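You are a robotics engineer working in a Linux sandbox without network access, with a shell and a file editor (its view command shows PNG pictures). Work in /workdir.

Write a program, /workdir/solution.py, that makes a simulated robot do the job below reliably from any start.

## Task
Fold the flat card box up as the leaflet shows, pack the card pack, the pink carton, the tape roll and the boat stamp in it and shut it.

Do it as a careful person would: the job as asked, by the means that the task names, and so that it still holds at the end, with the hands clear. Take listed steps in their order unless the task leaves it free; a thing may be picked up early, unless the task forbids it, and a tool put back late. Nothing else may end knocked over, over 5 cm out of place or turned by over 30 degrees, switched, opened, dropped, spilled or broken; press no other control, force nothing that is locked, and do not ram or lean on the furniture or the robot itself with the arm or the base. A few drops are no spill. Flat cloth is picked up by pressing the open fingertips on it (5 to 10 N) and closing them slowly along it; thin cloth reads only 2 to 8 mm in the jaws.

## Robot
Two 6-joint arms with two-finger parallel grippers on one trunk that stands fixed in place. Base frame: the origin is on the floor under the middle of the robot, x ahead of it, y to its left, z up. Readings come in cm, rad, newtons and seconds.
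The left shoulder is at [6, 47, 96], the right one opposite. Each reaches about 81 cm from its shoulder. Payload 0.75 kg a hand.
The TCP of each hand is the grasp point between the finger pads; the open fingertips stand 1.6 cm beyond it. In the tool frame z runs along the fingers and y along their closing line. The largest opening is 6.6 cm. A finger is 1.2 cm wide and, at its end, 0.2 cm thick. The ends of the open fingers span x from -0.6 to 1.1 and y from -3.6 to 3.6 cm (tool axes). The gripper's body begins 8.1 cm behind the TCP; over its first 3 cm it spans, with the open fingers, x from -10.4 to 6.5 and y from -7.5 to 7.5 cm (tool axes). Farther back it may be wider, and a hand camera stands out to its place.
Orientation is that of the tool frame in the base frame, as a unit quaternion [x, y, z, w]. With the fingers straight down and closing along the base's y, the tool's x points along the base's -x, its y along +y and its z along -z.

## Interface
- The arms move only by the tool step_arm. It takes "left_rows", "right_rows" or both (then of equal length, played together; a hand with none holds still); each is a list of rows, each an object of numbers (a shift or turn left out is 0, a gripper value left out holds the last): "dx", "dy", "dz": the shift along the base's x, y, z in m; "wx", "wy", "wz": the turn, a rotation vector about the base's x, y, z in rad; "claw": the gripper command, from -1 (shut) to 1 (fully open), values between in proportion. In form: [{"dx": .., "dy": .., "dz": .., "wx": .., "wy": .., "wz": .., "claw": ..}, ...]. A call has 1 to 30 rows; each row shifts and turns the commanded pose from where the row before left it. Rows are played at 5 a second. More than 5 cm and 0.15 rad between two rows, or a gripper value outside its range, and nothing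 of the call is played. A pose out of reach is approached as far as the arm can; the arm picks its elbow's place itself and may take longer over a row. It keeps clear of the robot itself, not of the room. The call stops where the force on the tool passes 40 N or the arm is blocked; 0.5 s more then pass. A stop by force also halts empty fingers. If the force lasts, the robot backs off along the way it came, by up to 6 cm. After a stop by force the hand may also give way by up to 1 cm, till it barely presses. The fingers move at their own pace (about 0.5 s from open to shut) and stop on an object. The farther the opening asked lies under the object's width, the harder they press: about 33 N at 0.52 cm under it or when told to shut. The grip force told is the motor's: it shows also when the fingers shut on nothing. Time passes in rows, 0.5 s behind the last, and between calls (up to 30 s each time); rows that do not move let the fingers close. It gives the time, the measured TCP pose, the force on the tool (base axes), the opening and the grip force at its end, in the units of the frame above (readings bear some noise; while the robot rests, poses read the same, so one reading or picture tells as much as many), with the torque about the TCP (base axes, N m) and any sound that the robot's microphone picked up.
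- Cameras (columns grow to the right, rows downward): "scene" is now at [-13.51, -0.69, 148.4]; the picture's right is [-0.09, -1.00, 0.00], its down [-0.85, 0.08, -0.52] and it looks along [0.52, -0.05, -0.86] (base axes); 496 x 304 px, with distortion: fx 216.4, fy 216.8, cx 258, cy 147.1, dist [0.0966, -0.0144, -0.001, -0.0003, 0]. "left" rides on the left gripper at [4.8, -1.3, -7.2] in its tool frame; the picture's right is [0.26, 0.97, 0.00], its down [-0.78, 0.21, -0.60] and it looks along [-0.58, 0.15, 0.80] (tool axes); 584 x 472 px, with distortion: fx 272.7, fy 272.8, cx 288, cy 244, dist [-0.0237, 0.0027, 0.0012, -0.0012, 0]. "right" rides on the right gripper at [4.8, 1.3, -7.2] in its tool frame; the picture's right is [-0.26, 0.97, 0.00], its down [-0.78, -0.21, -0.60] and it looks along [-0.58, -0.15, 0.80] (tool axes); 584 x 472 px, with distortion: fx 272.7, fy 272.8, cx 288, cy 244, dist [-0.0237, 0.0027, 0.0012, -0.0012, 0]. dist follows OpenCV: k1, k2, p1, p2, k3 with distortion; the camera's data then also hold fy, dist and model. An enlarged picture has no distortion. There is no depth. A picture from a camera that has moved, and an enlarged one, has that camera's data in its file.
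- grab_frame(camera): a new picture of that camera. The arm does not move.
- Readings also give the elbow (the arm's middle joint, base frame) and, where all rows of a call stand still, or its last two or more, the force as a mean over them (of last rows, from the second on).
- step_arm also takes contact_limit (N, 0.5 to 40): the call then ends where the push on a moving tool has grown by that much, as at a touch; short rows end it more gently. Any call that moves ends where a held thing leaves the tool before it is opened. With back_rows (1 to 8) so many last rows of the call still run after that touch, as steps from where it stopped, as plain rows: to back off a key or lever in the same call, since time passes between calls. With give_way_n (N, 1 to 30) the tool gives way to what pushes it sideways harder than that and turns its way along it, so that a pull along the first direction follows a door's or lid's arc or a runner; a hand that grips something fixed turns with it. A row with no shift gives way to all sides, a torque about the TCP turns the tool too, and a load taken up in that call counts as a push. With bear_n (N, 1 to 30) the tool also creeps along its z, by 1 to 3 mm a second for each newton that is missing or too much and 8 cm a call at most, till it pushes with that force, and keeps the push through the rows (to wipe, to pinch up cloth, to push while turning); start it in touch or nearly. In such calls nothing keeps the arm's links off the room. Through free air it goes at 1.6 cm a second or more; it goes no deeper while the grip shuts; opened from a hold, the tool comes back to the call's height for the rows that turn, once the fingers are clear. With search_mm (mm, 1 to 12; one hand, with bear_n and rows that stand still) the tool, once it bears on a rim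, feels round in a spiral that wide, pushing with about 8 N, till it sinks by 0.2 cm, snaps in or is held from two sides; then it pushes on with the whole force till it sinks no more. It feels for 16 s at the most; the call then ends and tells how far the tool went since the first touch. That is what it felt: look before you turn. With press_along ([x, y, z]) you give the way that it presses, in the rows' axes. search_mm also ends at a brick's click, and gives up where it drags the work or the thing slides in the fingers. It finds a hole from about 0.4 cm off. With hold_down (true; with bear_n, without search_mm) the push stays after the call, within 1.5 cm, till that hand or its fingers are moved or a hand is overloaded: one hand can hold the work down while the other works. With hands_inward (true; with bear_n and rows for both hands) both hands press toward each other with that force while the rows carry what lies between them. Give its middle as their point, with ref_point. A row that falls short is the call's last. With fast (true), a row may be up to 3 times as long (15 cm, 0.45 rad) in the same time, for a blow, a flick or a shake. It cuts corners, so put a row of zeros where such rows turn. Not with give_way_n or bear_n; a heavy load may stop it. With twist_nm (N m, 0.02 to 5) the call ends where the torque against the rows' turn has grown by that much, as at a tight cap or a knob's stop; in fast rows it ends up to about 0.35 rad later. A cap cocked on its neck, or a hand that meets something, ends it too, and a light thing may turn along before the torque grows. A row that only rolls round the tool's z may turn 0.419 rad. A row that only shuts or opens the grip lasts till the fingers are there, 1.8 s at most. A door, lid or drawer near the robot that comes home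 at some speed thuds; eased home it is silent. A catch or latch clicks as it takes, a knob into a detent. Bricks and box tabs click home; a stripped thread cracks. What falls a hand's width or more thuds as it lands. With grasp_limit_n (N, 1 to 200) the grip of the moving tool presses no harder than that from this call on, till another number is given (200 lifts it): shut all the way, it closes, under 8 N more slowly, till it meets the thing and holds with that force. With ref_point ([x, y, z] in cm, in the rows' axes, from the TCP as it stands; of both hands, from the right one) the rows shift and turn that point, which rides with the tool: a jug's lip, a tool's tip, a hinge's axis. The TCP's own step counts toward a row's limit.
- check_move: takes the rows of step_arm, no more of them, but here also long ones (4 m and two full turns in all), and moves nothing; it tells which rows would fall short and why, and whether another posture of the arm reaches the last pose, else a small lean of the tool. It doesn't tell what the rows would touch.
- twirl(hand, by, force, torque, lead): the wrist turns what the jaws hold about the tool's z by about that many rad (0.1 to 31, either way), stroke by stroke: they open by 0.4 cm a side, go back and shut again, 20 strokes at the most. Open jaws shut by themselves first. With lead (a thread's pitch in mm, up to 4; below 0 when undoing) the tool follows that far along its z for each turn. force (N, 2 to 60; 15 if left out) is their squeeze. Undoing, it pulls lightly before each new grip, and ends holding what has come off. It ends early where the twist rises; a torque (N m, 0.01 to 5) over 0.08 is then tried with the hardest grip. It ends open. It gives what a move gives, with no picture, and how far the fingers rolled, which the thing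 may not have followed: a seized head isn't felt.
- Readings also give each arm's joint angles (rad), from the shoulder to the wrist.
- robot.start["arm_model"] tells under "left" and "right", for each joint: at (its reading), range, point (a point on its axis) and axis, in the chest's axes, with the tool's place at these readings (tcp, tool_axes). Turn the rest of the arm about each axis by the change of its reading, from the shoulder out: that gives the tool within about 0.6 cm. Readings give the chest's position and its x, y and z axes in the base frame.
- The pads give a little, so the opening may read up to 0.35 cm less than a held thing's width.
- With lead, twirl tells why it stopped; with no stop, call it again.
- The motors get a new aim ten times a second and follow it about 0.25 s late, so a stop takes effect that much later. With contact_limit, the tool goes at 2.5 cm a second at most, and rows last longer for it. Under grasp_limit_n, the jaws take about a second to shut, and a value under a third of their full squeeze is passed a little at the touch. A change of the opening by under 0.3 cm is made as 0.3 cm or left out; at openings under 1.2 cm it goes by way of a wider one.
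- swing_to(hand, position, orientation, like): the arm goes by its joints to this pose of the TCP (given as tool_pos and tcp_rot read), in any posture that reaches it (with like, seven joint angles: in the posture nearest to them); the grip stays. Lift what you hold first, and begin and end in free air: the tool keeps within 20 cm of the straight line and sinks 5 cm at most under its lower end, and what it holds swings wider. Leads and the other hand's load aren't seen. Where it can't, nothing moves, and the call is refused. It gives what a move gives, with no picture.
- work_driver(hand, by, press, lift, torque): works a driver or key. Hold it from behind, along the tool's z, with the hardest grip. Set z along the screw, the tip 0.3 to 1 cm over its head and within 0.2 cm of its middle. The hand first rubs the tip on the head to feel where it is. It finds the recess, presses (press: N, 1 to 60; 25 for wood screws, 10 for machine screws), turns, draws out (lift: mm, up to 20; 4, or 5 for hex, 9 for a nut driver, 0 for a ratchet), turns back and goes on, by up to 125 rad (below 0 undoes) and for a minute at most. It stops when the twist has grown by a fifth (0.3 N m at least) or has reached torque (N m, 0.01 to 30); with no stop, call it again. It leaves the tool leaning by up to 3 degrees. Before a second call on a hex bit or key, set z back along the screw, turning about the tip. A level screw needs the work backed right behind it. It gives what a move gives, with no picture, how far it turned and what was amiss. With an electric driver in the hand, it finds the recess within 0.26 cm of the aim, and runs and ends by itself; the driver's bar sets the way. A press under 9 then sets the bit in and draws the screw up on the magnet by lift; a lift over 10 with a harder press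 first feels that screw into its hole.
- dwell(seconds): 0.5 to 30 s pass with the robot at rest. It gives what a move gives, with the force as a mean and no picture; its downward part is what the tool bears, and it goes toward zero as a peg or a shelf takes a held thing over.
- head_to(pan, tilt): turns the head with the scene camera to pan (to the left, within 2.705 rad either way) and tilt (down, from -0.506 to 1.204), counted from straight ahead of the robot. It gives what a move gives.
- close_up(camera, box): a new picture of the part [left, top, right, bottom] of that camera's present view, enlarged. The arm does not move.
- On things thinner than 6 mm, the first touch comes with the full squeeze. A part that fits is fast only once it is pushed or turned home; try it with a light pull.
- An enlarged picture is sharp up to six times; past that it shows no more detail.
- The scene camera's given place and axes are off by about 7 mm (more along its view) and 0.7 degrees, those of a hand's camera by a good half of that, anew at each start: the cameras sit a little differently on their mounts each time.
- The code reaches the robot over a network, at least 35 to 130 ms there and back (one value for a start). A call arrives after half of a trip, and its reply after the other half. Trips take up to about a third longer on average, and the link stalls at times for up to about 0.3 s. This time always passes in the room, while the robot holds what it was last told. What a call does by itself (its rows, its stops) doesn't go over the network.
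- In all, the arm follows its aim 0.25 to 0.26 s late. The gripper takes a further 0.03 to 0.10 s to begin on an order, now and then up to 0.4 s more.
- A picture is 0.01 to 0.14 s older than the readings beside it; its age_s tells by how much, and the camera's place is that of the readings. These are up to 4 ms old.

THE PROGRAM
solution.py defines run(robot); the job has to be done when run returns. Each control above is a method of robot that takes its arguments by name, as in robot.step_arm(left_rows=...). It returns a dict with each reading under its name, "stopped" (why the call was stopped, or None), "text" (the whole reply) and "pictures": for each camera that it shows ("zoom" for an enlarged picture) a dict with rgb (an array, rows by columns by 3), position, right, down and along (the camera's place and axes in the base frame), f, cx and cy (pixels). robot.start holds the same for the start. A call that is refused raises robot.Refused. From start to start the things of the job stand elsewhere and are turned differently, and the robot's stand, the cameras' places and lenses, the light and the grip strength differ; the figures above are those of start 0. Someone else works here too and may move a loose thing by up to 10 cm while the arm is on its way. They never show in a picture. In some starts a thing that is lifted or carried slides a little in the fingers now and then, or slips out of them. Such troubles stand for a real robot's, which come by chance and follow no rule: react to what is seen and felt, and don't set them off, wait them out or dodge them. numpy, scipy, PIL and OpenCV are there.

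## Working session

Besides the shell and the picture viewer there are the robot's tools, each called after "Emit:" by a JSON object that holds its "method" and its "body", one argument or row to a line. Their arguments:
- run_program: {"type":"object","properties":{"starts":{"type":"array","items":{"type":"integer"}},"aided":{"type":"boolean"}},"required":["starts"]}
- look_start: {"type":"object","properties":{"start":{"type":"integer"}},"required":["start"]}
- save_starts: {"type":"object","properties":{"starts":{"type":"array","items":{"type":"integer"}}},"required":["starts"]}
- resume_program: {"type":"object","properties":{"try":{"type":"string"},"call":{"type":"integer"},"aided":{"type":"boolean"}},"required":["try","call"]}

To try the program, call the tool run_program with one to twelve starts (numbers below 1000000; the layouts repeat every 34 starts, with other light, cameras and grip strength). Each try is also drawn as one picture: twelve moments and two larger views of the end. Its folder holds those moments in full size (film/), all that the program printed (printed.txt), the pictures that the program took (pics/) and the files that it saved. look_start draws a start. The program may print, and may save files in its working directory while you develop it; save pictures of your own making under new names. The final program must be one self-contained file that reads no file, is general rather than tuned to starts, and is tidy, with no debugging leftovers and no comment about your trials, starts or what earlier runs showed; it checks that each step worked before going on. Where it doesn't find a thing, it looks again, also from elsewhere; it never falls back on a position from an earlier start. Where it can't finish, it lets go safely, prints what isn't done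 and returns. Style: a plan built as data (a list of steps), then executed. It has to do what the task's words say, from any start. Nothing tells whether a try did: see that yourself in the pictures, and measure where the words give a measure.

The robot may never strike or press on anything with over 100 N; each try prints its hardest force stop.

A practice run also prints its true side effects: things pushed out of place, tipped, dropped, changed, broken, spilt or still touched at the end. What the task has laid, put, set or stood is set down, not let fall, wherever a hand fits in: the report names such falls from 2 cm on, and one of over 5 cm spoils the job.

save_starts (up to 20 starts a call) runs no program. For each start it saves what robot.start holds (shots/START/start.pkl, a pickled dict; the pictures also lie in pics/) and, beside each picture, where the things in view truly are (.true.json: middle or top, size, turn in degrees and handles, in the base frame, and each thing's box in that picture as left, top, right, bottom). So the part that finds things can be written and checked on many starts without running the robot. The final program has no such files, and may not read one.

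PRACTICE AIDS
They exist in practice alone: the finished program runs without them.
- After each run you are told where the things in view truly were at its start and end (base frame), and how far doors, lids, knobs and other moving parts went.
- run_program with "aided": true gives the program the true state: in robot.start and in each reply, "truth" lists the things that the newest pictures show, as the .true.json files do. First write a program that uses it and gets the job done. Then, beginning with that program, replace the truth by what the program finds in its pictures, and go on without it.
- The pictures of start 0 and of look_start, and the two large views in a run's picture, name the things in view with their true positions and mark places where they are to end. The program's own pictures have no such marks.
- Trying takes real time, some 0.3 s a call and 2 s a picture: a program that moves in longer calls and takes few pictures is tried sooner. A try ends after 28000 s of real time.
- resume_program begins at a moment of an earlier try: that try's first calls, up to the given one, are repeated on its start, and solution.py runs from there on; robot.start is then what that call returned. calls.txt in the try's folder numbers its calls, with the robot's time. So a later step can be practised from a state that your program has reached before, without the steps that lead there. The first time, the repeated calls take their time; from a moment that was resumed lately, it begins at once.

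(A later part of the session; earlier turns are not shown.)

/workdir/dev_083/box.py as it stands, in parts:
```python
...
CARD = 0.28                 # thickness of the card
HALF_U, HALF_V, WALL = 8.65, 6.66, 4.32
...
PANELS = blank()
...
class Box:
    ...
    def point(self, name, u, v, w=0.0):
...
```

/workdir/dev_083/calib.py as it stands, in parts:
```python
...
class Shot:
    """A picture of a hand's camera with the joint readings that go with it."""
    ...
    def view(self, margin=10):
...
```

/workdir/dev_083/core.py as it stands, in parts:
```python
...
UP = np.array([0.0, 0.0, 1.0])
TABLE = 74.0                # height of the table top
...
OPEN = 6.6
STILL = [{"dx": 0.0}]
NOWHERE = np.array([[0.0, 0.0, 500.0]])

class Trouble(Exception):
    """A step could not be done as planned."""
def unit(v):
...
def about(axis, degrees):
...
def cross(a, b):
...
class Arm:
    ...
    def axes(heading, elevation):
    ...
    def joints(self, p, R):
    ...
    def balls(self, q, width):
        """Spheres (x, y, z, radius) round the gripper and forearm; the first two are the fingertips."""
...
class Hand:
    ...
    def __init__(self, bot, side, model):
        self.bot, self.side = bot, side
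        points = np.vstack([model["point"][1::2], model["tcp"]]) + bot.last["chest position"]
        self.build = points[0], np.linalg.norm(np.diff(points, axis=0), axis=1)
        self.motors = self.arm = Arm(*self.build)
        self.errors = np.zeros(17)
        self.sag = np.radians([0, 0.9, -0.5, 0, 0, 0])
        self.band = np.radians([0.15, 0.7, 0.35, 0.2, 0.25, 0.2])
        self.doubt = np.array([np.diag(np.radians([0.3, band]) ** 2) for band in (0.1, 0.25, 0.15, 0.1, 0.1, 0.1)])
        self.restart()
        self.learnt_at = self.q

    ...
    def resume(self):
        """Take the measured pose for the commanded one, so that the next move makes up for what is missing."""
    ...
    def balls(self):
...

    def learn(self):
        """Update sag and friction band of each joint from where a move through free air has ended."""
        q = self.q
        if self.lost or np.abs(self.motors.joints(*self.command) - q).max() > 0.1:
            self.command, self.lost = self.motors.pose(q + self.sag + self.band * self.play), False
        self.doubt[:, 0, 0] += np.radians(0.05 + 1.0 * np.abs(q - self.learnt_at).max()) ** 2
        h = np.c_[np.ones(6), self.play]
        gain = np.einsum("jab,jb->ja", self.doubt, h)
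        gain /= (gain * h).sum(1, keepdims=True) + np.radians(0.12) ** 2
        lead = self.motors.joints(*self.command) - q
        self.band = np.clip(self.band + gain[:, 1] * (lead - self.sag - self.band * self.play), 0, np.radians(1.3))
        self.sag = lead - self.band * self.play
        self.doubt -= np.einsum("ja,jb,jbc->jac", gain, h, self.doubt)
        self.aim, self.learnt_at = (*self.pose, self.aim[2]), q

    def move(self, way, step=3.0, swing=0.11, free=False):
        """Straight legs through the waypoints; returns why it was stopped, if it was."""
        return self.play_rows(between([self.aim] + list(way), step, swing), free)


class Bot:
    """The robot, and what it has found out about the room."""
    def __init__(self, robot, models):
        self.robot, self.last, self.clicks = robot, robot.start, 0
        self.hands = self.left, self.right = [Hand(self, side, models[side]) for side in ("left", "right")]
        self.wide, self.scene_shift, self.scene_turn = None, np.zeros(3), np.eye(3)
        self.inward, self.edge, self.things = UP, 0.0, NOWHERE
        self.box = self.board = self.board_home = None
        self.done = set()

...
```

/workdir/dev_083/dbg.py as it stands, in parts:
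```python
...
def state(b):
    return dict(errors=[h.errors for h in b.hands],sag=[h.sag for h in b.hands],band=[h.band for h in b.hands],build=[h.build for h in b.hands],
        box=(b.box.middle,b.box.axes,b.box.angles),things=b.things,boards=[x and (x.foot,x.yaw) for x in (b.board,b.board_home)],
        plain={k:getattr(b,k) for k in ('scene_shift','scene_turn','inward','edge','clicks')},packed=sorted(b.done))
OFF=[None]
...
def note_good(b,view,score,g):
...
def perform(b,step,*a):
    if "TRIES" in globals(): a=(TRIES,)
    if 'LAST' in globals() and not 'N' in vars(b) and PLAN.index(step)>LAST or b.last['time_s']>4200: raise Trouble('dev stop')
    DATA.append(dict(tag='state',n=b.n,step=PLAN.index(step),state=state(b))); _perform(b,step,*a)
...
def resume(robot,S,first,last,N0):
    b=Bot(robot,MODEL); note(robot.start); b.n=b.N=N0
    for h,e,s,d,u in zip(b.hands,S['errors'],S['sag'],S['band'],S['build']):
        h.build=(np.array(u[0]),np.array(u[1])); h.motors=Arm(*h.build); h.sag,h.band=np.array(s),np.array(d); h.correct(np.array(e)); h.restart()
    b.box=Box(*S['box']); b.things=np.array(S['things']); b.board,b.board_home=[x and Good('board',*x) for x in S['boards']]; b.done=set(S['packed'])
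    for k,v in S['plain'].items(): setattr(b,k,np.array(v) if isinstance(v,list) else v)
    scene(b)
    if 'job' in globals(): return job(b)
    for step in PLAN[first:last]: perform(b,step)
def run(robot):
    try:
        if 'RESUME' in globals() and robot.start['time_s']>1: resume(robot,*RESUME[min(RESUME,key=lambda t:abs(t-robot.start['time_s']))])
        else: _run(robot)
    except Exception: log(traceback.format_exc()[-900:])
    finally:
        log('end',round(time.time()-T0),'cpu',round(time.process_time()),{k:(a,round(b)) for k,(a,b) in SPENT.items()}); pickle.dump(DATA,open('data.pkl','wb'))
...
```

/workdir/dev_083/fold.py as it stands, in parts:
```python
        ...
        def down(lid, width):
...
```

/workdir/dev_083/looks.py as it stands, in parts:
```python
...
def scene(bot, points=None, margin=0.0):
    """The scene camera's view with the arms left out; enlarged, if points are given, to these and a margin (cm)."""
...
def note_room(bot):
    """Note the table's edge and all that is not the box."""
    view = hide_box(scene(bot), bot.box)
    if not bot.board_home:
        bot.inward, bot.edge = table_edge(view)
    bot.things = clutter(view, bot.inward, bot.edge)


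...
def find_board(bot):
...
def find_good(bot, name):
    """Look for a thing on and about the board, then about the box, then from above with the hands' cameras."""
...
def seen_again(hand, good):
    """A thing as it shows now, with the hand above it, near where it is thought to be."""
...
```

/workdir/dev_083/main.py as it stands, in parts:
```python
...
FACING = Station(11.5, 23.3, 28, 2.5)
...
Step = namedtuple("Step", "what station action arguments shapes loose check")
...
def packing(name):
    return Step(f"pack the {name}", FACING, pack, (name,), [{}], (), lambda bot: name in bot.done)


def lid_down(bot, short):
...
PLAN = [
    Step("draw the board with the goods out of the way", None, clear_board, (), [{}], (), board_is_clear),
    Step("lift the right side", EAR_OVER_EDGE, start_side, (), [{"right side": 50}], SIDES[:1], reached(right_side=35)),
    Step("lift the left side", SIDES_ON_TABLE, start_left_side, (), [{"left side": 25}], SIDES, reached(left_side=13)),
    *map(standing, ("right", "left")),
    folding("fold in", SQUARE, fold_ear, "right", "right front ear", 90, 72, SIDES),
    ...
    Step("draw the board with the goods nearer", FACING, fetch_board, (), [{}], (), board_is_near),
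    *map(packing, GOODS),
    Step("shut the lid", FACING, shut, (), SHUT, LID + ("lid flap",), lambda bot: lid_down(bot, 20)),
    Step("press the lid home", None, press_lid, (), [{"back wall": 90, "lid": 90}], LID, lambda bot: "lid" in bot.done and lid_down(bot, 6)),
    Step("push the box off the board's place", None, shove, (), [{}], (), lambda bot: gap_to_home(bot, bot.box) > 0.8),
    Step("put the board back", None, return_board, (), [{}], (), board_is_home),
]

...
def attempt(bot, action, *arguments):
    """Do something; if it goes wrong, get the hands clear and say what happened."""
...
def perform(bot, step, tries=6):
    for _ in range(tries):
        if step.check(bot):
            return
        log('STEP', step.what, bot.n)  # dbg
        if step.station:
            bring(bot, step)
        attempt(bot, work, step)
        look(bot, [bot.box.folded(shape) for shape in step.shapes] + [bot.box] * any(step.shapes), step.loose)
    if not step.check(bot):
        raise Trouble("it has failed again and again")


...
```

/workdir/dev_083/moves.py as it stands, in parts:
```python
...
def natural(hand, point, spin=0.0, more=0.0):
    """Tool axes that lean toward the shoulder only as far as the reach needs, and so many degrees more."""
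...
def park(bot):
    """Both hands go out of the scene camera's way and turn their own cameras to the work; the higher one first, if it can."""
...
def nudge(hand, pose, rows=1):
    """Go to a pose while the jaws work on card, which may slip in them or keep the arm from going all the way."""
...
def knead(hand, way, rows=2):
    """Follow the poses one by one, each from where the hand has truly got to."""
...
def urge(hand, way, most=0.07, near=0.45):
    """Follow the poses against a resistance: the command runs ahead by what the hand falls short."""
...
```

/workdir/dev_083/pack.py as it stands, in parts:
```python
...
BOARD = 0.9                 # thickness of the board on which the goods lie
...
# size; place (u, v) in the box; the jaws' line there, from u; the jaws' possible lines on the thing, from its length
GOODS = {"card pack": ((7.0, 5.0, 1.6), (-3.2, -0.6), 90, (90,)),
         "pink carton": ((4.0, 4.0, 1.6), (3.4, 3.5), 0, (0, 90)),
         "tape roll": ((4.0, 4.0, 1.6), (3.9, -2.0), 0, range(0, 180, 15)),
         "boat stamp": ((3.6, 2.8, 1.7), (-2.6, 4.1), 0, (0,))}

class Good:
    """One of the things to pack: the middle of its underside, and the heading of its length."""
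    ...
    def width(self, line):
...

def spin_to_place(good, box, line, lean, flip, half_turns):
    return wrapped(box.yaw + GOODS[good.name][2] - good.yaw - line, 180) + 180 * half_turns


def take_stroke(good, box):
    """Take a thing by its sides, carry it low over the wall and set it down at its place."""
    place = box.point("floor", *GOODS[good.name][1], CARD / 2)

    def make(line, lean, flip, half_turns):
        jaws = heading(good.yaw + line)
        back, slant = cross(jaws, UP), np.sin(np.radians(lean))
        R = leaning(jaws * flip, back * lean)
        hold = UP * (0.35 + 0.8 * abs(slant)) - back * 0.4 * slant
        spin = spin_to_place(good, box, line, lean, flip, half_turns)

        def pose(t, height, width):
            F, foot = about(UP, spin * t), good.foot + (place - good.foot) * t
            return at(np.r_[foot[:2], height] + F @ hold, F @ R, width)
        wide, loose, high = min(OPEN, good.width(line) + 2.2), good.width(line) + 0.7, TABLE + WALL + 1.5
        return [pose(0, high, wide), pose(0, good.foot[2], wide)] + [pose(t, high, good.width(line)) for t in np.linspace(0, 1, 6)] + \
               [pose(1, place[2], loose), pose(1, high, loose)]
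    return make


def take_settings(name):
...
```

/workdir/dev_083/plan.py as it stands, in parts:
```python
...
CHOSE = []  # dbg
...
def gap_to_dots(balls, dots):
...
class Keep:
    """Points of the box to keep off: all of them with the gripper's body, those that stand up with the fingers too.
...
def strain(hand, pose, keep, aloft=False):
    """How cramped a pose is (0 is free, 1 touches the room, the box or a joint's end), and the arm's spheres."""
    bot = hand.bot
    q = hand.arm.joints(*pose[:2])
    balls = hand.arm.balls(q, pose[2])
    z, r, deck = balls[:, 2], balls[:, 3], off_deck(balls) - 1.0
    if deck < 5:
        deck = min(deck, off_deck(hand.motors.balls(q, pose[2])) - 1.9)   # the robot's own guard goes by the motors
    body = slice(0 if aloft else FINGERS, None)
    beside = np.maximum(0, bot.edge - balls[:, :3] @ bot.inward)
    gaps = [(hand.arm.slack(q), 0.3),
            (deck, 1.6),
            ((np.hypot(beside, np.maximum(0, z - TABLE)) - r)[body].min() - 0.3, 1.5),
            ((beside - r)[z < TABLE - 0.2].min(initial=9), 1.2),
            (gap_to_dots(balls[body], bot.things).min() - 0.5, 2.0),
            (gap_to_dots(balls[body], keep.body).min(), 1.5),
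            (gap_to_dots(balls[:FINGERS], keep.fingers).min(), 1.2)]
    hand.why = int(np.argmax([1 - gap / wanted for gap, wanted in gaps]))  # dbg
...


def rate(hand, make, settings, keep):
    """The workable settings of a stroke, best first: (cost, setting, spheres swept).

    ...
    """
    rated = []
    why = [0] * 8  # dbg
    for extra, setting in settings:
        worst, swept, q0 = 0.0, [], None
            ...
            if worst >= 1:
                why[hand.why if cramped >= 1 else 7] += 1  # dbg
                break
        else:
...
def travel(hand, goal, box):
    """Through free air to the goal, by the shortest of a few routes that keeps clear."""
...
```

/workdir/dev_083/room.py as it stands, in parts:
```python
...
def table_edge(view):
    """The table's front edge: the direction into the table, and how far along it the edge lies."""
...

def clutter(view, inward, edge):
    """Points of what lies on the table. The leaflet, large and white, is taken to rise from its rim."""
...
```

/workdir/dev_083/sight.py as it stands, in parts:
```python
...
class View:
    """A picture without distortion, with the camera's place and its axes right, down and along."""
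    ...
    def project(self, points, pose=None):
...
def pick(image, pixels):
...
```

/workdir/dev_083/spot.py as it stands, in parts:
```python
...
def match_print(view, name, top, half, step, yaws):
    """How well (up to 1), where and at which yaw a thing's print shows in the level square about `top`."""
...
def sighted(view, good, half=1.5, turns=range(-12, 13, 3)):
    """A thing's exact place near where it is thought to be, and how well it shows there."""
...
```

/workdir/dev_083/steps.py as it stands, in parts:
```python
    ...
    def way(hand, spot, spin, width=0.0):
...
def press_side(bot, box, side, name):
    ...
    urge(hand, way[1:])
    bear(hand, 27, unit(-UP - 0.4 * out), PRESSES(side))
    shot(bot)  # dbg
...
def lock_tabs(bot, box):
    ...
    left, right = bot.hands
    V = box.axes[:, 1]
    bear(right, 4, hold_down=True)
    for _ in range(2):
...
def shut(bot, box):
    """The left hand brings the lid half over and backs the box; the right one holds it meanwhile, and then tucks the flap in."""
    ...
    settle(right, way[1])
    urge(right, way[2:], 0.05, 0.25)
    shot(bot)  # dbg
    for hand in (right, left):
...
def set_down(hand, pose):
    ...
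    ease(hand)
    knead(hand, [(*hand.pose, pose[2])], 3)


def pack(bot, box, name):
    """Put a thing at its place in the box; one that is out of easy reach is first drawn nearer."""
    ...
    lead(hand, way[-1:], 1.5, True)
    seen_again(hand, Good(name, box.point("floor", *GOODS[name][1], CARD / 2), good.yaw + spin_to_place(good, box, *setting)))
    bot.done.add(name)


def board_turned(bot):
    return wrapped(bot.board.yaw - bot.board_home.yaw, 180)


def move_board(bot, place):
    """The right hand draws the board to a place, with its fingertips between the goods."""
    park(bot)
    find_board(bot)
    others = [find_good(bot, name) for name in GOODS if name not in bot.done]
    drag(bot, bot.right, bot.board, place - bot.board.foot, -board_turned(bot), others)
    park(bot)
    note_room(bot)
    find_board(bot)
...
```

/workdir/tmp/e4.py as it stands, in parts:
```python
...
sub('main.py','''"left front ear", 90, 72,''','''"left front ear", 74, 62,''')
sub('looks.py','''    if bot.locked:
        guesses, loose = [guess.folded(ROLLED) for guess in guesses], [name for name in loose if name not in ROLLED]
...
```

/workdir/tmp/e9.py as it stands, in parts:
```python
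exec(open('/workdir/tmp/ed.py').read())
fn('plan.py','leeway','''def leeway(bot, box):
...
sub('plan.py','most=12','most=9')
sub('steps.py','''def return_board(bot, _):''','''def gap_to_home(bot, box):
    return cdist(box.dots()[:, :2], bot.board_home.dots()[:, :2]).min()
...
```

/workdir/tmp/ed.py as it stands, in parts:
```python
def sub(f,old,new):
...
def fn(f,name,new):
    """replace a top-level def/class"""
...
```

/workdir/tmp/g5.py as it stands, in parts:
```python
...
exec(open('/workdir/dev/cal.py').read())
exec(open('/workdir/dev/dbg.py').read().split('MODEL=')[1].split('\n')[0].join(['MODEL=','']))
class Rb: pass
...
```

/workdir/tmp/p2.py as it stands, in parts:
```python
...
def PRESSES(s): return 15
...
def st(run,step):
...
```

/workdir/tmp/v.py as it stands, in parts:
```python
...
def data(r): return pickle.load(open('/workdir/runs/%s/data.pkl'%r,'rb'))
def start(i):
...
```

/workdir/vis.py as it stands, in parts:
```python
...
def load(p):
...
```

```bash
cd /workdir; cat dev/fold.py | sed -n '/^def wall_stroke/,$p' | head -290
```

```text
def wall_stroke(name, along, boxes, reach=2.0):
    """Take a wall in the jaws, lead it through these states of the box and let go."""
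    def make(skew, flip):
        def pose(box, width):
            low = np.clip((75 - box.angles[name]) / 25, 0, 1)
            return grip_pose(box, name, along, reach, width, skew, flip, -0.33 if name == "front wall" else -0.22 * low * width)
        return [backed(pose(boxes[0], 3), 4), pose(boxes[0], 3)] + [pose(box, 0) for box in boxes] + \
               [pose(boxes[-1], 2), backed(pose(boxes[-1], 2), 5)]
    return make


def hinged(box, name, by):
    """The box with that panel left where it is and all the rest turned up about its crease."""
    c, out, normal = box.hinge(name)
    F = about(cross(out, normal), -by)
    return Box(c + F @ (box.middle - c), F @ box.axes, dict(box.angles, **{name: box.angles[name] + by}))


def press_stroke(box, name, length):
    """One finger pad pushes a raised panel over, and its tip lays it flat."""
    c, out, normal = box.hinge(name)
    axis, start = cross(out, normal), box.angles[name] - 8

    def make(along, first, last, skew, flip):
        def pose(angle):
            lean = np.interp(angle, [45, 110], [first, last])
            L, F = about(axis, -lean), about(axis, angle)
            way = L @ -normal if angle < 90 - lean else F @ -out
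            edge = c + axis * along + F @ (out * length - normal * CARD / 2)
            point = edge + way * min(np.interp(angle, [40, 70], [1.3, 0.9]), (edge[2] - TABLE - 0.45) / max(0.1, -way[2]))
            return at(point, L @ about(out, skew) @ frame(-normal, out * flip), 4.0, flip)
        poses = [pose(angle) for angle in np.linspace(start, 136, int((136 - start) / 12) + 2)]
        return [shifted(poses[0], out * 1.2)] + poses
    return make


def ear_stroke(box, name):
    """One fingertip drags an ear round, low down so that the side wall stays up; then the jaws pinch the two together."""
    crease, out = PANELS[name][1:3]
    inward, out, up = box.axes @ (-np.sign(crease[0]), 0, 0), box.axes @ out, box.axes[:, 2]
    foot, radius = box.point("floor", np.sign(crease[0]) * HALF_U, crease[1]), 4.1 if "front" in name else 3.4
    spin = cross(out, inward)

    def make(skew, last, flip):
        def pose(angle):
            late, F = np.interp(angle, [48, 90], [0, 1]), about(spin, np.clip(angle, -25, 25))
            R = leaning(inward * flip, (1 - late) * F @ (skew * out - 31 * inward) + late * (skew * out - last * inward))
            width = np.interp(angle, [45, 90], [0, 6])
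            height = max(np.interp(angle, [0, 90], [1.1, 1.5]), 1.1 + width * flip * R[2, 1])
            return at(foot + radius * about(spin, angle) @ out + up * height, R, width, flip)
        first = min(box.angles[name], 100) - 30
        poses = [pose(angle) for angle in np.linspace(first, 130, int((130 - first) / 15) + 2)]
        return poses + [at(foot - out * 3.0 + inward * 0.3 + up * height, poses[-1][1], width) for height, width in ((1.6, 3.5), (1.6, 0.0), (1.6, 2.0), (6.6, 2.0))]
    return make


FRONT = ("front wall", "wall top", "inner wall")
# The wall's top is creased first, while the wall lies flat: a wall that stood up straight would push the ears in.
HEM = [(12, 8, 6), (15, 26, 10), (14, 45, 12), (6, 68, 12), (2, 86, 12), (0, 100, 12), (0, 70, 6), (0, 45, 3)]
HOIST = [(3, 66, 5), (20, 66, 5), (40, 57, 4), (54, 50, 2), (42, 52, 3), (30, 53, 3)]
STAND = [(30, 56, 2), (42, 58, 2), (54, 60, 2), (66, 62, 3), (77, 63, 3), (86, 64, 3), (68, 56, 2), (46, 50, 1)]
ROLL = [(56, 62, 2), (65, 70, 3), (74, 76, 5), (82, 80, 7), (86, 83, 10), (87, 85, 14), (88, 85, 19), (88, 86, 30), (88, 88, 42), (88, 88, 54)]


def front_at(box, angles):
    return box.folded(dict(zip(FRONT, angles)))


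def front_axes(box, lean, skew, flip):
    """Tool axes with the jaws across the front wall and the fingers pointing down and into the box."""
    U, V, W = box.axes.T
    return about(U, lean) @ about(V, skew) @ frame(-W, V * flip)


def hem_stroke(box):
    """The shut fingers get under the overhanging inner wall and push it up and over."""
    now = [box.angles[name] for name in FRONT]

    def make(u, first, skew, flip):
        def pose(angles):
            total, bent = sum(angles), front_at(box, angles)
            lean = np.interp(total, [26, 55, 75, 85], [first, 24, 14, 8])
            R, edge = front_axes(box, lean, skew, flip), bent.point("inner wall", u, -15.85, -CARD / 2)
            if total < 110 - lean:      # the card's edge lies on the finger's slanting back
                return at(edge + np.interp(total, [55, 85], [1.5, 1.8]) * R[:, 2] - 0.5 * flip * R[:, 1], R)
            return at(edge + 1.7 * bent.place("inner wall")[0][:, 1], R)
        poses, off = [pose(now)] + [pose(angles) for angles in HEM if sum(angles) > min(sum(now) + 8, 47)], -2.5 * box.axes[:, 1]
        return [shifted(poses[0], off)] + poses + [shifted(poses[-1], off / 2)]
    return make


def hoist_stroke(box):
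    """Take the slanting inner wall in the jaws and lift the front wall by it."""
    def make(along, skew, flip):
        def pose(state, width):
            return grip_pose(state, "inner wall", along, 2.2, width, skew, flip)
        last = pose(front_at(box, HOIST[-1]), 3)
        return [backed(pose(box, 3), 4), pose(box, 3), pose(box, 0)] + [pose(front_at(box, angles), 0) for angles in HOIST] + [last, backed(last, 4)]
    return make


def stand_stroke(box):
    """The shut fingers push the front wall upright by the foot of the inner wall, and let it spring back."""
    now = [box.angles[name] for name in FRONT]

    def make(u, first, skew, flip):
        def pose(angles):
            lean = np.interp(angles[0], [30, 80], [first, 25])
            return at(front_at(box, angles).point("inner wall", u, -12.5, -CARD / 2), front_axes(box, lean, skew, flip))
        poses, off = [pose(now)] + [pose(angles) for angles in STAND if angles[0] > min(now[0] + 4, 45)], -2.5 * box.axes[:, 1]
        return [shifted(poses[0], off)] + poses + [shifted(poses[-1], off / 2)]
    return make


def roll_stroke(box):
    """One finger pushes the inner wall over and down into the box; then the jaws pinch it to the front wall, low down."""
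    V, now = box.axes[:, 1], [box.angles[name] for name in FRONT]

    def make(u, last, skew, flip):
        def pose(angles):
            total, bent = sum(angles), front_at(box, angles)
            inset = np.interp(total, [140, 185, 192, 204, 218, 230], [1.7, 1.1, 0.95, 0.85, 0.6, 0.3])
            point = bent.point("inner wall", u, -15.85 + inset, -CARD / 2)
            R = front_axes(box, np.interp(total, [120, 160, 190], [27, last, 0]), skew, flip)
            return at(point, R, np.interp(total, [120, 170, 185, 192, 204, 218, 230], [0, 5.8, 5.4, 4.5, 4.2, 4.0, 3.6]), flip)

        def span(wall, width):
            """The jaws span a wall that is rolled already, the outer finger on its face."""
            point = box.folded({"front wall": wall}).point("front wall", u, -HALF_V - 3.1, -CARD / 2)
            return at(point, front_axes(box, 20, skew, flip), width, -flip)

        if now[1] + now[2] > 80:
            wide = shifted(span(now[0], OPEN), -V * 1.2)
            poses = [backed(wide, 4), wide] + [span(angle, OPEN) for angle in np.linspace(now[0], 88, 3)]
            poses += [backed(span(88, OPEN), 0.3), backed(span(88, 4.1), 0.3)] + [pose(angles) for angles in ROLL[-3:]]
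        else:
            poses = [shifted(pose(now), -V * 2.5), pose(now)] + [pose(angles) for angles in ROLL if sum(angles) > sum(now) + 8]
        return poses + [at(box.point("floor", u, v, 0.5), poses[-1][1], width) for v, width in ((-5.5, 3.0), (-5.95, 2.0), (-6.35, 0.0))]
    return make


def click_stroke(box):
    """The lower fingertip of the slightly open jaws comes down on the front wall's top; the second pose is where it strives to."""
    def make(u, tilt, toward, spin):
        R = leaning(heading(box.yaw + spin), heading(box.yaw + toward) * tilt)
        return [at(box.point("floor", u, -6.45, WALL + height), R, 1.2, -np.sign(R[2, 1])) for height in (0.35, -1.0)]
    return make


def tipped(box, by):
    """The box tipped forward over the foot of its front wall."""
    F, foot = about(box.axes[:, 0], by), box.point("floor", 0, -HALF_V)
    return Box(foot + F @ (box.middle - foot), F @ box.axes, box.angles)


def lift_stroke(box, first):
    """Take the raised lid's end in the jaws and stand the back wall up by it, pulling so that the lid stays straight."""
    def make(along, skew, flip):
        def pose(angle, width, pull=0.0):
            return grip_pose(box.folded({"back wall": angle, "lid": 0}), "lid", along, 10.3 + pull, width, skew, flip)
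        return [backed(pose(first, OPEN), 9), pose(first, OPEN), pose(first + 4, 0)] + \
               [pose(angle, 0, 0.7) for angle in (first + 10, 75, 88, 99)] + [pose(angle, 0, 0.3) for angle in (80, 65, 50)] + \
               [pose(50, 3), backed(pose(50, 3), 7)]
    return make


def bend_stroke(box, name, last):
    """Take a wing or the flap of the lid in the jaws, turn it about its crease and let it spring back."""
    def make(along, skew, flip, lid):
        def pose(angle, width):
            back = box.angles["back wall"] + lid * np.clip(angle / last, 0, 1)
            return grip_pose(box.folded({name: angle, "back wall": back}), name, along, 1.8, width, skew, flip)
        first, rest = box.angles[name], 0.565 * last - 2
        return [backed(pose(first, 4), 6), pose(first, 4)] + [pose(angle, 0) for angle in np.linspace(first, last, 8)] + \
               [pose(angle, 0) for angle in np.linspace(last, rest, 4)[1:]] + [pose(rest, 2), backed(pose(rest, 2), 6)]
    return make


def pinch_stroke(box, name):
    """One finger lies behind the lid, the other on the rim of a wing or the flap: shutting, they crease it sharply."""
    def make(along, skew, flip, behind, upright):
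        lift = max(0, upright - box.angles["back wall"] - box.angles["lid"])

        def pose(angle, wider, raised=1.0):
            c, out, normal = box.folded({key: box.angles[key] + raised * lift / 2 for key in ("back wall", "lid")}).hinge(name)
            axis = cross(out, normal)
            back = c + axis * along - out * behind - normal * CARD / 2
            span = c + axis * along + about(axis, angle) @ (out * 3.45 - normal * CARD / 2) - back
            tilt = np.degrees(np.arctan2(span @ out, span @ normal)) - 8 * np.cos(np.radians(skew))
            F = about(axis, -max(0, tilt - (1 - raised) * lift * (name == "lid flap")))
            R, width = F @ about(normal, skew) @ frame(-out, normal * flip), np.clip(span @ F @ normal + wider, 0, OPEN)
            return at(back - F @ normal * max(0, wider) / 2 * (1 - raised * (lift > 0)), R, width, -flip)
        first = box.angles[name]
        last = pose(175, -1)
        return [backed(pose(first, 1.4, 0), 6), pose(first, 1.4, 0), pose(first, 1.0, 0.5), pose(first, 0.6)] + \
               [pose(angle, -0.3) for angle in np.linspace(first + 5, 160, 7)] + [last, last] + \
               [pose(angle, 0) for angle in (160, 145, 130, 115, 100)] + [pose(90, 1.2, 0.5), backed(pose(90, 1.2, 0.5), 6)]
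    return make


HALF_SHUT = {"back wall": 90, "lid": 67}


def lid_axes(box, lean, skew, flip):
    """Tool axes with the jaws across the back wall and the fingers pointing down and toward the front."""
    return front_axes(box, -lean, 0, flip) @ about((0, 1, 0), skew)


def straddle(box, u, skew, flip, behind=CARD / 2, below=1.0):
    """One fingertip is on the half-shut lid, the other behind the back wall and below its top."""
    slope = np.radians(90 - HALF_SHUT["lid"])
    lean = slope + np.arcsin((CARD / 2 - behind * np.sin(slope) + below * np.cos(slope)) / OPEN)
    return at(box.point("floor", u, HALF_V + behind, WALL - below), lid_axes(box, np.degrees(lean), skew, flip), OPEN, flip)


def lid_stroke(box):
    """The shut fingers push the lid up and half over; then the jaws open and come down astride its crease."""
    back, lid = box.angles["back wall"], box.angles["lid"]

    def make(u, skew, flip):
        def pose(back, lid, off=0.0):
            total = back + lid
            bent, v = box.folded({"back wall": back, "lid": lid}), 10.98 + np.interp(total, [70, 110], [10.3, 7.5])
            point = bent.point("lid", u, v, -np.interp(total, [45, 75], [1.3, 0.2]) - off)
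            return at(point, lid_axes(box, np.interp(total, [110, 150], [50, 15]), skew, flip))
        totals = [total for total in range(46, 157, 10) if total > min(back + lid + 4, 140)]
        backs = np.interp(totals, [min(back + lid, 114), 115, 130], [back, 80, 90])
        first = pose(back, lid, 1.2)
        return [backed(first, 6), first] + [pose(b, total - b) for b, total in zip(backs, totals)] + \
               [straddle(box, u, skew, flip, *rear) for rear in ((1.5, -1.5), (1.2, 0.8), ())]
    return make


def fence_stroke(box):
    """Both fingertips come up to the front wall's face and keep the box from sliding."""
    U, V, W = box.axes.T

    def make(u, lean, flip):
        pose = at(box.point("floor", u, -HALF_V - 0.5, 3.0), about(U, lean) @ frame(-W, U * flip), 5.5)
        return [shifted(pose, -1.5 * V), pose]
    return make


def tuck_stroke(box, play=0.0):
    """One fingertip bends the flap in and the other takes the lid down; the box may give way backward by `play`."""
    back = box.angles["back wall"]
    start = back + box.angles["lid"] - 90

    def make(u, lean, skew, flip):
        def state(lid, flap):
            given = np.interp(flap, [90, 110], [0, play]) * box.axes[:, 1]
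            return box.moved(box.middle + given, box.yaw).folded({"lid": lid + 90 - back, "lid flap": max(flap, box.angles["lid flap"])})

        def pose(lid, flap, gap=0.0, off=0.0):
            bent, R = state(lid, flap), front_axes(box, lean + lid - 60, skew, flip)
            point, (corner, _, inward) = bent.point("lid flap", u, 25.35, -CARD / 2 - off), bent.hinge("lid flap")
            return at(point, R, ((point - corner) @ inward + CARD / 2 + gap) / (-flip * R[:, 1] @ inward), -flip)

        def down(lid, width):
            return at(state(lid, 110).point("lid", u, 20.8, -CARD / 2), front_axes(box, 18, skew, flip), width, flip)
        first = pose(start, 0, 3.0, 1.5)
        return [backed(first, 3), first, pose(start, 76, 1.2), pose(start, 90, 0.5), pose(max(start, 66), 101)] + \
               [pose(max(start, lid), 111) for lid in (69, 72, 75, 78)] + [down(79, 3.4), down(80, 6), down(85, 6), down(91, 6)]
    return make
```

```bash
cd /workdir; cat tmp/ed.py; cat > tmp/e1.py <<'E'
exec(open('/workdir/tmp/ed.py').read())
sub('core.py','''STILL = [{"dx": 0.0}]
''','''SAG = np.radians([0, 1.1, -0.6, 0, 0, 0])    # by so much the joints come to rest short of their command
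STILL = [{"dx": 0.0}]
''')
sub('core.py','''        self.sag = np.radians([0, 0.9, -0.5, 0, 0, 0])
''','')
s=open('/workdir/dev/core.py').read()
a=s.index('    def learn(self):'); b=s.index('    def move(self, way')
s=s[:a]+'''    def learn(self):
        """Update each joint's friction band from where a move through free air has ended, and go on from there."""
        q = self.q
        missed = self.motors.joints(*self.command) - q - SAG - self.band * self.play
        self.doubt[:, 0, 0] += np.radians(0.05 + 1.0 * np.abs(q - self.learnt_at).max()) ** 2
        h = np.c_[np.ones(6), self.play]
        gain = np.einsum("jab,jb->ja", self.doubt, h)
        gain /= (gain * h).sum(1, keepdims=True) + np.radians(0.12) ** 2
        if not self.lost and np.abs(missed).max() < 0.04:
            self.band = np.clip(self.band + gain[:, 1] * missed, 0, np.radians(1.3))
        self.doubt -= np.einsum("ja,jb,jbc->jac", gain, h, self.doubt)
        self.resume()
        self.lost, self.learnt_at = False, q

'''+s[b:]
s=s.replace('self.sag','SAG')
s=s.replace('self.inward, self.edge, self.things = UP, 0.0, NOWHERE','self.inward, self.edge, self.wall, self.things = UP, 0.0, np.inf, NOWHERE')
open('/workdir/dev/core.py','w').write(s)
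sub('room.py','''def clutter(''','''def table_end(view, inward, edge):
    """How far along its edge the table ends at the room's wall, which is brighter than the shaded end of the top."""
    alongs = np.arange(45, 100, 0.25)
    points = (edge + np.arange(2, 40))[:, None, None] * inward + alongs[:, None] * cross(inward, UP) + UP * TABLE
    shade = pick(view.shade, view.project(points))
    steps = np.percentile(shade[:, 12:] - shade[:, :-12], 30, axis=0)
    log('   wall', alongs[steps.argmax() + 6], steps.max())  # dbg
    return alongs[steps.argmax() + 4]


def clutter(''')
sub('looks.py','''        bot.inward, bot.edge = table_edge(view)
''','''        bot.inward, bot.edge = table_edge(view)
        bot.wall = table_end(view, bot.inward, bot.edge)
''')
sub('looks.py','''"""Note the table's edge and all that is not the box."""''','''"""Note the table's edge, the wall at its end and all that is not the box."""''')
sub('plan.py','''            (gap_to_dots(balls[body], bot.things).min() - 0.5, 2.0),
''','''            ((bot.wall - balls[:, :3] @ cross(bot.inward, UP) - r).min() - 0.3, 2.0),
            (gap_to_dots(balls[body], bot.things).min() - 0.5, 2.0),
''')
sub('plan.py','why = [0] * 8','why = [0] * 9'); sub('plan.py','else 7] += 1','else 8] += 1')
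sub('steps.py','PRESSES(side)','17')
sub('steps.py','''    urge(right, way[2:], 0.05, 0.25)
''','''    urge(right, way[2:-1], 0.05, 0.25)
    nudge(right, way[-1], 2)
''')
sub('fold.py','down(91, 6)','down(90, 6)')
sub('dbg.py',"sag=[h.sag for h in b.hands]","sag=[SAG for h in b.hands]")
sub('dbg.py',"h.sag,h.band=np.array(s),np.array(d)","h.band=np.array(d)")
sub('dbg.py',"'inward','edge','clicks')","'inward','edge','wall','clicks')")
E
python3 tmp/e1.py; grep -n "sag" dev/*.py | grep -v "dbg.py\|passage" | cut -c1-160
cat > tmp/w5.py <<'E'
exec(open('/workdir/tmp/p2.py').read())
import json
from PIL import Image
def log(*a): pass
seen=set()
for r in sorted(glob.glob('/workdir/runs/0[6-8]*'))[::-1]:
    run=os.path.basename(r); s=run.split('_')[1]
    if s in seen: continue
    try: b=st(run,0)
    except Exception: continue
    f=sorted(glob.glob(r+'/pics/*_scene.png'),key=lambda x:int(x.split('/')[-1].split('_')[0]))
    if len(f)<4: continue
    seen.add(s); out=[]
    for f in f[1:4]:
        j=json.load(open(f[:-4]+'.json')); j['rgb']=np.array(Image.open(f).convert('RGB'))
        v=View(j); v.position,v.axes=v.position+b.scene_shift,b.scene_turn@v.axes
        def log(*a): out.append('%.1f/%.2f'%a[1:])
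        table_end(v,b.inward,b.edge)
    print(run,*out)
E
python3 tmp/w5.py
```

```text
def sub(f,old,new):
    s=open('/workdir/dev/'+f).read(); assert s.count(old)==1,(f,s.count(old),old); open('/workdir/dev/'+f,'w').write(s.replace(old,new))
def fn(f,name,new):
    """replace a top-level def/class"""
    import re
    s=open('/workdir/dev/'+f).read(); m=re.search(r'^(def|class) %s\b.*?(?=^\S|\Z)'%name,s,re.S|re.M); assert m,(f,name)
    body=m.group(0); tail=body[len(body.rstrip('\n')):]
    open('/workdir/dev/'+f,'w').write(s[:m.start()]+(new.strip('\n')+tail if new else '')+s[m.end():])
dev/core.py:146:    Commands lead the wanted pose by the joints' friction and sag, and by `push` against a resistance.
dev/r.py:2:RESUME={2169.5: ({'errors': [[-0.012932, 0.006846, 0.01007, 0.05022, 0.007318, -0.02101, -0.012379, -0.116166, -0.057835, 0.003341, 0.000682, -0.0911
083_start30 62.8/0.24 62.5/0.25 62.8/0.25
083_start28 78.0/0.20 77.8/0.20 78.0/0.20
083_start27 78.0/0.18 78.0/0.18 78.0/0.18
083_start26 78.5/0.24 78.5/0.24 78.5/0.25
083_start25 77.2/0.19 77.5/0.19 77.5/0.20
083_start24 78.8/0.20 78.5/0.20 78.5/0.20
083_start23 78.0/0.23 78.0/0.23 78.0/0.23
083_start22 78.5/0.19 78.5/0.19 78.5/0.19
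083_start21 78.0/0.23 78.0/0.23 77.8/0.23
083_start20 77.5/0.21 77.8/0.21 77.5/0.21
083_start19 77.5/0.20 77.5/0.20 78.0/0.20
083_start10 63.2/0.24 63.0/0.24 63.2/0.25
079_start9 78.2/0.20 78.0/0.20 78.2/0.20
079_start6 78.5/0.19 78.5/0.20 78.5/0.19
079_start5 77.5/0.18 77.8/0.18 77.2/0.17
079_start3 78.0/0.17 78.2/0.17 78.2/0.17
079_start2 77.5/0.19 77.8/0.19 77.5/0.20
079_start17 78.2/0.22 78.2/0.22 78.2/0.22
079_start16 78.0/0.26 78.0/0.25 78.0/0.25
079_start14 78.8/0.16 78.8/0.15 78.5/0.15
079_start11 77.8/0.18 77.8/0.18 77.8/0.18
079_start0 78.5/0.20 78.5/0.20 78.5/0.20
078_start18 77.8/0.23 77.8/0.23 77.8/0.22
074_start8 77.0/0.16 77.2/0.15 77.8/0.16
074_start7 77.5/0.21 77.5/0.21 77.5/0.21
074_start4 77.5/0.18 77.8/0.19 77.8/0.18
074_start15 78.2/0.19 78.5/0.19 78.0/0.19
074_start13 77.2/0.20 77.2/0.20 77.2/0.20
074_start12 78.0/0.18 78.0/0.19 78.0/0.19
074_start1 79.0/0.17 78.8/0.17 79.0/0.18
```

```bash
cd /workdir; cat > tmp/e2.py <<'E'
exec(open('/workdir/tmp/ed.py').read())
sub('room.py','return alongs[steps.argmax() + 4]','return alongs[steps.argmax()]')
sub('room.py',"alongs[steps.argmax() + 6], steps.max())","alongs[steps.argmax()], steps.max())")
sub('pack.py','(-3.2, -0.6)','(-3.0, -0.8)'); sub('pack.py','(3.4, 3.5)','(4.0, 3.7)'); sub('pack.py','(3.9, -2.0)','(4.2, -1.9)'); sub('pack.py','(-2.6, 4.1)','(-2.8, 4.1)')
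sub('pack.py','''def spin_to_place(''','''def in_place(box, name):
    """The thing as it is to lie in the box."""
    return Good(name, box.point("floor", *GOODS[name][1], CARD / 2), box.yaw)


def stowed(box, good):
    """Whether a thing lies in the box and leaves room for the lid's wings and flap."""
    dots = (Good(good.name, good.foot, box.yaw if "roll" in good.name else good.yaw).dots() - box.middle) @ box.axes
    return np.abs(dots[:, 0]).max() < 7.3 and -4.7 < dots[:, 1].min() and dots[:, 1].max() < HALF_V


def spin_to_place(''')
sub('pack.py','''    place = box.point("floor", *GOODS[good.name][1], CARD / 2)

''','''    place = in_place(box, good.name).foot
    spare = 2.2 if np.linalg.norm(place - good.foot) > 4 else 1.0

''')
sub('pack.py','good.width(line) + 2.2), good.width(line) + 0.7','good.width(line) + spare), good.width(line) + 0.6')
sub('steps.py','''    knead(hand, [(*hand.pose, pose[2])], 3)


def pack(''','''    knead(hand, [(*hand.pose, width) for width in (hand.opening - 0.2, hand.opening + 0.2, pose[2])], 3)


def pack(''')
sub('steps.py','''    seen_again(hand, Good(name, box.point("floor", *GOODS[name][1], CARD / 2), good.yaw + spin_to_place(good, box, *setting)))
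    bot.done.add(name)
''','''    bot.done.add(name)


def packed(bot, name):
    """Whether a thing that has been put into the box is seen to lie there as it should."""
    return name in bot.done and stowed(bot.box, find_good(bot, name))


def straighten(bot, box):
    """Take again what has been pushed out of place in the box."""
    yield 0
    for name in GOODS:
        if not packed(bot, name):
            list(pack(bot, box, name))
''')
sub('main.py','lambda bot: name in bot.done)','lambda bot: packed(bot, name))')
sub('main.py','''    *map(packing, GOODS),
''','''    *map(packing, GOODS),
    Step("set the goods clear of the lid", FACING, straighten, (), [{}], (), lambda bot: all(packed(bot, name) for name in GOODS)),
''')
sub('main.py','''lambda bot: "lid" in bot.done and lid_down(bot, 6)),
''','''lambda bot: "lid" in bot.done and lid_down(bot, 6)),
]
TIDYING = [
''')
s=open('/workdir/dev/main.py').read()
a=s.index('def run(robot):')
s=s[:a]+'''def carry_out(bot, steps):
    """Go through the steps in their order; returns those that are left undone."""
    for count, step in enumerate(steps):
        if not attempt(bot, perform, step):
            return steps[count:]
    return []


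def run(robot):
    bot = Bot(robot, robot.start["arm_model"])
    undone = carry_out(bot, PLAN) + carry_out(bot, TIDYING) if any(attempt(bot, survey) for _ in range(3)) else PLAN
    print("Not done: " + "; ".join(step.what for step in undone) if undone else "The box is folded, packed and shut.")
'''
s=s.replace('raise Trouble("it has failed again and again")','raise Trouble(f"every try to {step.what} has failed")')
open('/workdir/dev/main.py','w').write(s)
sub('steps.py','''    V = box.axes[:, 1]
    far = next(''','''    if not lid_down(bot, 20):
        raise Trouble("the box isn't shut")
    V = box.axes[:, 1]
    far = next(''')
s=open('/workdir/dev/dbg.py').read()
s=s.replace('PLAN.index(step)','(PLAN+TIDYING).index(step)').replace('PLAN[first:last]','(PLAN+TIDYING)[first:last]')
open('/workdir/dev/dbg.py','w').write(s)
E
python3 tmp/e2.py; cat tmp/t4.py; cat b.sh
```

```text
exec(open('/workdir/tmp/p2.py').read())
b=st(sys.argv[1],0); b.box=b.box.folded({'back wall':3})
def shift_board(p):
    m=cdist(b.things[:,:2],b.board.dots()[:,:2]).min(1)<2; b.things=b.things.copy(); b.things[m]+=p-b.board.foot; b.board=Good('board',p,b.board.yaw)
for step in PLAN:
    if step.action is clear_board and not step.check(b):
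        p=board_place(b, list(stands(b)), lambda place: max(64, board_reach(b, place)) + np.linalg.norm(place - b.board.foot)); 
        print('clear',p,choose(b.right,drag_stroke(b.right,b.board,p-b.board.foot,0),drag_settings(b.board,p-b.board.foot,0),Keep([b.box])),CHOSE[0]); shift_board(p); print(step.check(b))
    if step.action is fetch_board: print(step.check(b)); p=near_place(b); shift_board(p); print('near',p,board_reach(b,p),step.check(b))
    if step.action is pack: b.done.add(step.arguments[0])
    if step.action is return_board:
        p=b.board_home.foot; print('back',choose(b.right,drag_stroke(b.right,b.board,p-b.board.foot,0),drag_settings(b.board,p-b.board.foot,0),Keep([b.box])),CHOSE[0])
    if step.station:
        t=time.time(); box,c=best_stand(b,step); n=stood(b,b.box,*step.station[:3]); b.box=box; effort(b,step,box)
        print('%-38s %.1fs'%(step.what,time.time()-t),box.middle[:2],round(box.yaw),'(nominal)' if np.allclose(n.middle,box.middle) and abs(n.yaw-box.yaw)<1 else 'MOVED','%.1f'%leeway(b,box),'%.2f'%c,*CHOSE)
    b.box=b.box.folded(step.shapes[0])
cd /workdir; F=""; for n in "$@"; do F="$F dev/$n.py"; done; cat $F > solution.py; python3 -m py_compile solution.py
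```

```bash
cd /workdir; cat > tmp/e3.py <<'E'
exec(open('/workdir/tmp/ed.py').read())
fn('looks.py','find_good','''
def find_good(bot, name):
    """Look for a thing about the board and the box, where it should be first; then from above with the hands' cameras."""
    park(bot)
    board, best = find_board(bot), (-np.inf,)
    places = [(bot.right, board.foot), (bot.left, bot.box.middle)][::-1 if name in bot.done else 1]
    for hand, around in [(None, around) for _, around in places] + places:
        if hand:
            above = np.r_[around[:2], TABLE + 20] + 8 * unit((hand.arm.shoulder - around) * (1, 1, 0))
            travel(hand, (above, natural(hand, above), OPEN), bot.box)
        view = Shot(hand).view() if hand else scene(bot, around[None], 23)
        best = max(best, search_good(view, name, around, board, bot.box), key=lambda found: found[0])
        note_good(bot, view, *best)  # dbg
        park(bot)
        if best[0] > 0.78:
            return best[1]
    if best[0] < 0.6:
        raise Trouble(f"the {name} is nowhere to be seen")
    return best[1]
''')
fn('spot.py','search_good','''
def search_good(view, name, around, board, box):
    """Look for a thing over a wide square; it lies on the board, in the box or on the table."""
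    height = GOODS[name][0][2]
    _, top, yaw = match_print(view, name, np.r_[around[:2], TABLE + BOARD + height], 20, 0.2, range(0, 1 if "roll" in name else 360, 12))
    if np.any(np.abs((top - board.foot) @ about(UP, board.yaw))[:2] > np.array(board.size[:2]) / 2):
        inside = np.all(np.abs((top - box.middle) @ box.axes)[:2] < (HALF_U, HALF_V))
        top += (top - view.position) * (BOARD - CARD * inside) / (view.position - top)[2]
    return sighted(view, Good(name, top - UP * height, yaw), 0.8)
''')
E
python3 tmp/e3.py; cat > tmp/w6.py <<'E'
exec(open('/workdir/tmp/p2.py').read())
for run in sys.argv[1:]:
    b=st(run,20); b.wall=61.5 if b.edge>17 else 76.5
    D=data(run); S=[i for i,d in enumerate(D) if d['tag']=='state' and d['step']==20][0]
    T=[d for d in D[S:] if d['tag']=='good'][0]['truth']; out=[]
    for name in GOODS:
        t=T[name]; g=Good(name,np.r_[t['centre'][:2],74.9],t['yaw'])
        o=[(round(c,2),h.side[0],s) for h in b.hands for c,s,_ in rate(h,take_stroke(g,b.box),take_settings(name),Keep([b.box],PANELS))[:1]]
        out.append('%s far %.1f %s'%(name[:4],np.linalg.norm((b.right.arm.shoulder-g.foot)[:2])-57.5,min(o) if o else CHOSE[:]))
    print(run,*out)
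E
python3 tmp/w6.py 083_start{10,30,19,20,21,22,23,24}; python3 - <<'E'
s=open('/workdir/tmp/t4.py').read().replace("b=st(sys.argv[1],0);","b=st(sys.argv[1],0); b.wall=61.5 if b.edge>17 else 76.5;").replace('for step in PLAN:','for step in PLAN+TIDYING:')
open('/workdir/tmp/t4.py','w').write(s)
E
python3 tmp/t4.py 083_start10 | cut -c1-170
```

```text
083_start10 card far 4.4 ['none fits', 'right', [54, 0, 0, 0, 0, 0, 0, 0, 0]] pink far 3.5 (np.float64(0.52), 'r', (0, 30, -1, 0)) tape far -4.8 (np.float64(0.2), 'r', (30, -20, 1, 0)) boat far -6.0 (np.float64(0.42), 'r', (0, 20, -1, 0))
083_start30 card far 4.9 ['none fits', 'right', [54, 0, 0, 0, 0, 0, 0, 0, 0]] pink far 2.7 (np.float64(0.52), 'r', (0, 30, -1, 0)) tape far -3.7 (0.2, 'r', (0, -20, 1, 0)) boat far -6.4 (np.float64(0.27), 'r', (0, 20, -1, 0))
083_start19 card far 1.3 (np.float64(0.49), 'r', (90, 0, 1, 0)) pink far -1.5 (np.float64(0.2), 'r', (0, 20, -1, 0)) tape far -8.1 (np.float64(0.03), 'r', (0, 0, 1, 0)) boat far -8.6 (np.float64(0.12), 'r', (0, 10, -1, 0))
083_start20 card far -1.2 (np.float64(0.07), 'r', (90, 0, 1, 0)) pink far 0.7 (0.2, 'r', (0, 20, -1, 0)) tape far -10.6 (np.float64(0.02), 'r', (0, 0, 1, 0)) boat far -8.7 (np.float64(0.12), 'r', (0, 10, -1, 0))
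083_start21 card far 0.6 (np.float64(0.32), 'r', (90, 0, 1, 0)) pink far -0.7 (np.float64(0.21), 'r', (0, 20, -1, 0)) tape far -8.6 (np.float64(0.06), 'r', (0, 0, 1, 0)) boat far -10.1 (np.float64(0.18), 'r', (0, 10, -1, 0))
083_start22 card far -0.5 (np.float64(0.15), 'r', (90, 0, 1, 0)) pink far -0.3 (np.float64(0.22), 'r', (0, 20, -1, 0)) tape far -10.0 (np.float64(0.07), 'r', (0, 0, 1, 0)) boat far -9.8 (np.float64(0.18), 'r', (0, 10, -1, 0))
083_start23 card far -0.8 (np.float64(0.1), 'r', (90, 0, 1, 0)) pink far -0.6 (np.float64(0.2), 'r', (0, 20, -1, 0)) tape far -10.1 (np.float64(0.04), 'r', (0, 0, 1, 0)) boat far -7.5 (np.float64(0.13), 'r', (0, 10, -1, 0))
083_start24 card far -0.7 (np.float64(0.1), 'r', (90, 0, 1, 0)) pink far -0.1 (np.float64(0.27), 'r', (0, 20, -1, 0)) tape far -10.2 (0.1, 'r', (0, -10, 1, 0)) boat far -9.6 (np.float64(0.21), 'r', (0, 10, -1, 0))
clear [56.75 -9.   74.  ] (0, 0, 6, 3, 0) [0.06 0.   0.  ]
True
lift the right side                    0.4s [32.48  5.94] -52 (nominal) 3.7 0.02 [0.   0.02 0.03] ((0, 1), (-6, 4, 0, 0, 135))
lift the left side                     0.6s [35.78  8.59] -50 (nominal) 5.1 0.41 [0.31 0.1  0.  ] ((-30, 1), (-10.4, 0, 15, 45, 270))
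stand up the right side                0.6s [39.3  10.03] -54 (nominal) 3.8 0.33 [0.23 0.1  0.  ] ((3, 30, 25, 15, -1), (-3, 0, 15, 90, 135))
stand up the left side                 1.0s [39.3  10.03] -54 (nominal) 3.8 0.41 [0.23 0.17 0.06] ((0, 15, 25, 15, 1), (3, -4, 15, 225, 45))
fold in the right front ear            0.8s [39.3  10.03] -54 (nominal) 3.8 0.38 [0.33 0.05 0.  ] ((10, 0, 1), (-5, 10, 0, 0, 45))
fold in the left back ear              0.8s [39.3  10.03] -54 (nominal) 3.8 0.39 [0.34 0.05 0.  ] ((20, 0, -1), (5, -14, 0, 0, 0))
fold in the left front ear             0.8s [40.33 13.93] 42 (nominal) 1.7 0.52 [0.47 0.05 0.  ] ((0, 10, 1), (5, 10, 0, 0, 45))
fold in the right back ear             0.9s [40.33 13.93] 42 (nominal) 1.7 0.26 [0.   0.26 0.  ] ((0, 0, -1), (-5, -14, 15, 225, 0))
crease the front wall's top            0.4s [37.58  4.71] -22 (nominal) 1.8 0.09 [0.   0.07 0.1 ] ((4, 40, 20, 1), (-3, 0, 0, 0, 270))
lift the front wall                    6.3s [37.03  0.48] -34 MOVED 1.1 0.20 [0.03 0.17 0.  ] ((-2, 35, 1), (-3, 0, 15, 135, 270))
stand up the front wall                0.5s [37.58  4.71] -22 (nominal) 1.8 0.10 [0.   0.1  0.03] ((4, 40, 20, 1), (0, 0, 15, 90, 135))
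roll the front wall and lock its tabs  2.6s [37.58  4.71] -32 MOVED 2.8 0.39 [0.12 0.27 0.  ] ((4, 0, 20, 1), (0, 2, 30, 90, 180))
raise the back wall                    1.4s [39.92  5.81] -16 MOVED 1.6 0.36 [0.3  0.06 0.  ] ((-30, -1), (3, 0, -1))
bend the left lid wing                 1.2s [38.14  5.57] -16 (nominal) 1.7 0.51 [0.3  0.21 0.  ] ((1.7, -75, -1, 20), (-3, 0, 15, 225, 0))
bend the right lid wing                4.8s [38.14  5.57] -6 MOVED 2.6 0.50 [0.32 0.18 0.  ] ((-1.7, 75, -1, 20), (-3, 0, 15, 225, 0))
crease the left lid wing               1.3s [38.14  5.57] -16 (nominal) 1.7 0.37 [0.16 0.21 0.  ] ((1.7, -70, 1, 3.2, 0), (-3, 0, 15, 225, 0))
crease the right lid wing              1.2s [38.14  5.57] -16 (nominal) 1.7 0.37 [0.16 0.21 0.  ] ((-1.7, 70, -1, 3.2, 0), (-3, 0, 15, 225, 0))
bend the lid flap                      2.0s [38.14  5.57] -16 (nominal) 1.7 0.51 [0.23 0.21 0.25] ((3, 0, -1, -20), (-3, -2, 15, 225, 0))
False
near [ 49.75 -13.    74.  ] 55.42809205432026 True
draw the board with the goods nearer   0.0s [38.14  5.57] -16 (nominal) 1.7 0.00 [0.23 0.21 0.25] ((3, 0, -1, -20), (-3, -2, 15, 225, 0))
pack the card pack                     0.0s [38.14  5.57] -16 (nominal) 1.7 0.00 [0.23 0.21 0.25] ((3, 0, -1, -20), (-3, -2, 15, 225, 0))
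pack the pink carton                   0.0s [38.14  5.57] -16 (nominal) 1.7 0.00 [0.23 0.21 0.25] ((3, 0, -1, -20), (-3, -2, 15, 225, 0))
pack the tape roll                     0.0s [38.14  5.57] -16 (nominal) 1.7 0.00 [0.23 0.21 0.25] ((3, 0, -1, -20), (-3, -2, 15, 225, 0))
pack the boat stamp                    0.0s [38.14  5.57] -16 (nominal) 1.7 0.00 [0.23 0.21 0.25] ((3, 0, -1, -20), (-3, -2, 15, 225, 0))
set the goods clear of the lid         0.0s [38.14  5.57] -16 (nominal) 1.7 0.00 [0.23 0.21 0.25] ((3, 0, -1, -20), (-3, -2, 15, 225, 0))
shut the lid                           0.4s [38.14  5.57] -16 (nominal) 1.7 0.31 [0.   0.22 0.3 ] ((), (0, 26, 15, 1))
back (-3.5, 0, 2, 3, 0) [0.43 0.   0.  ]
```

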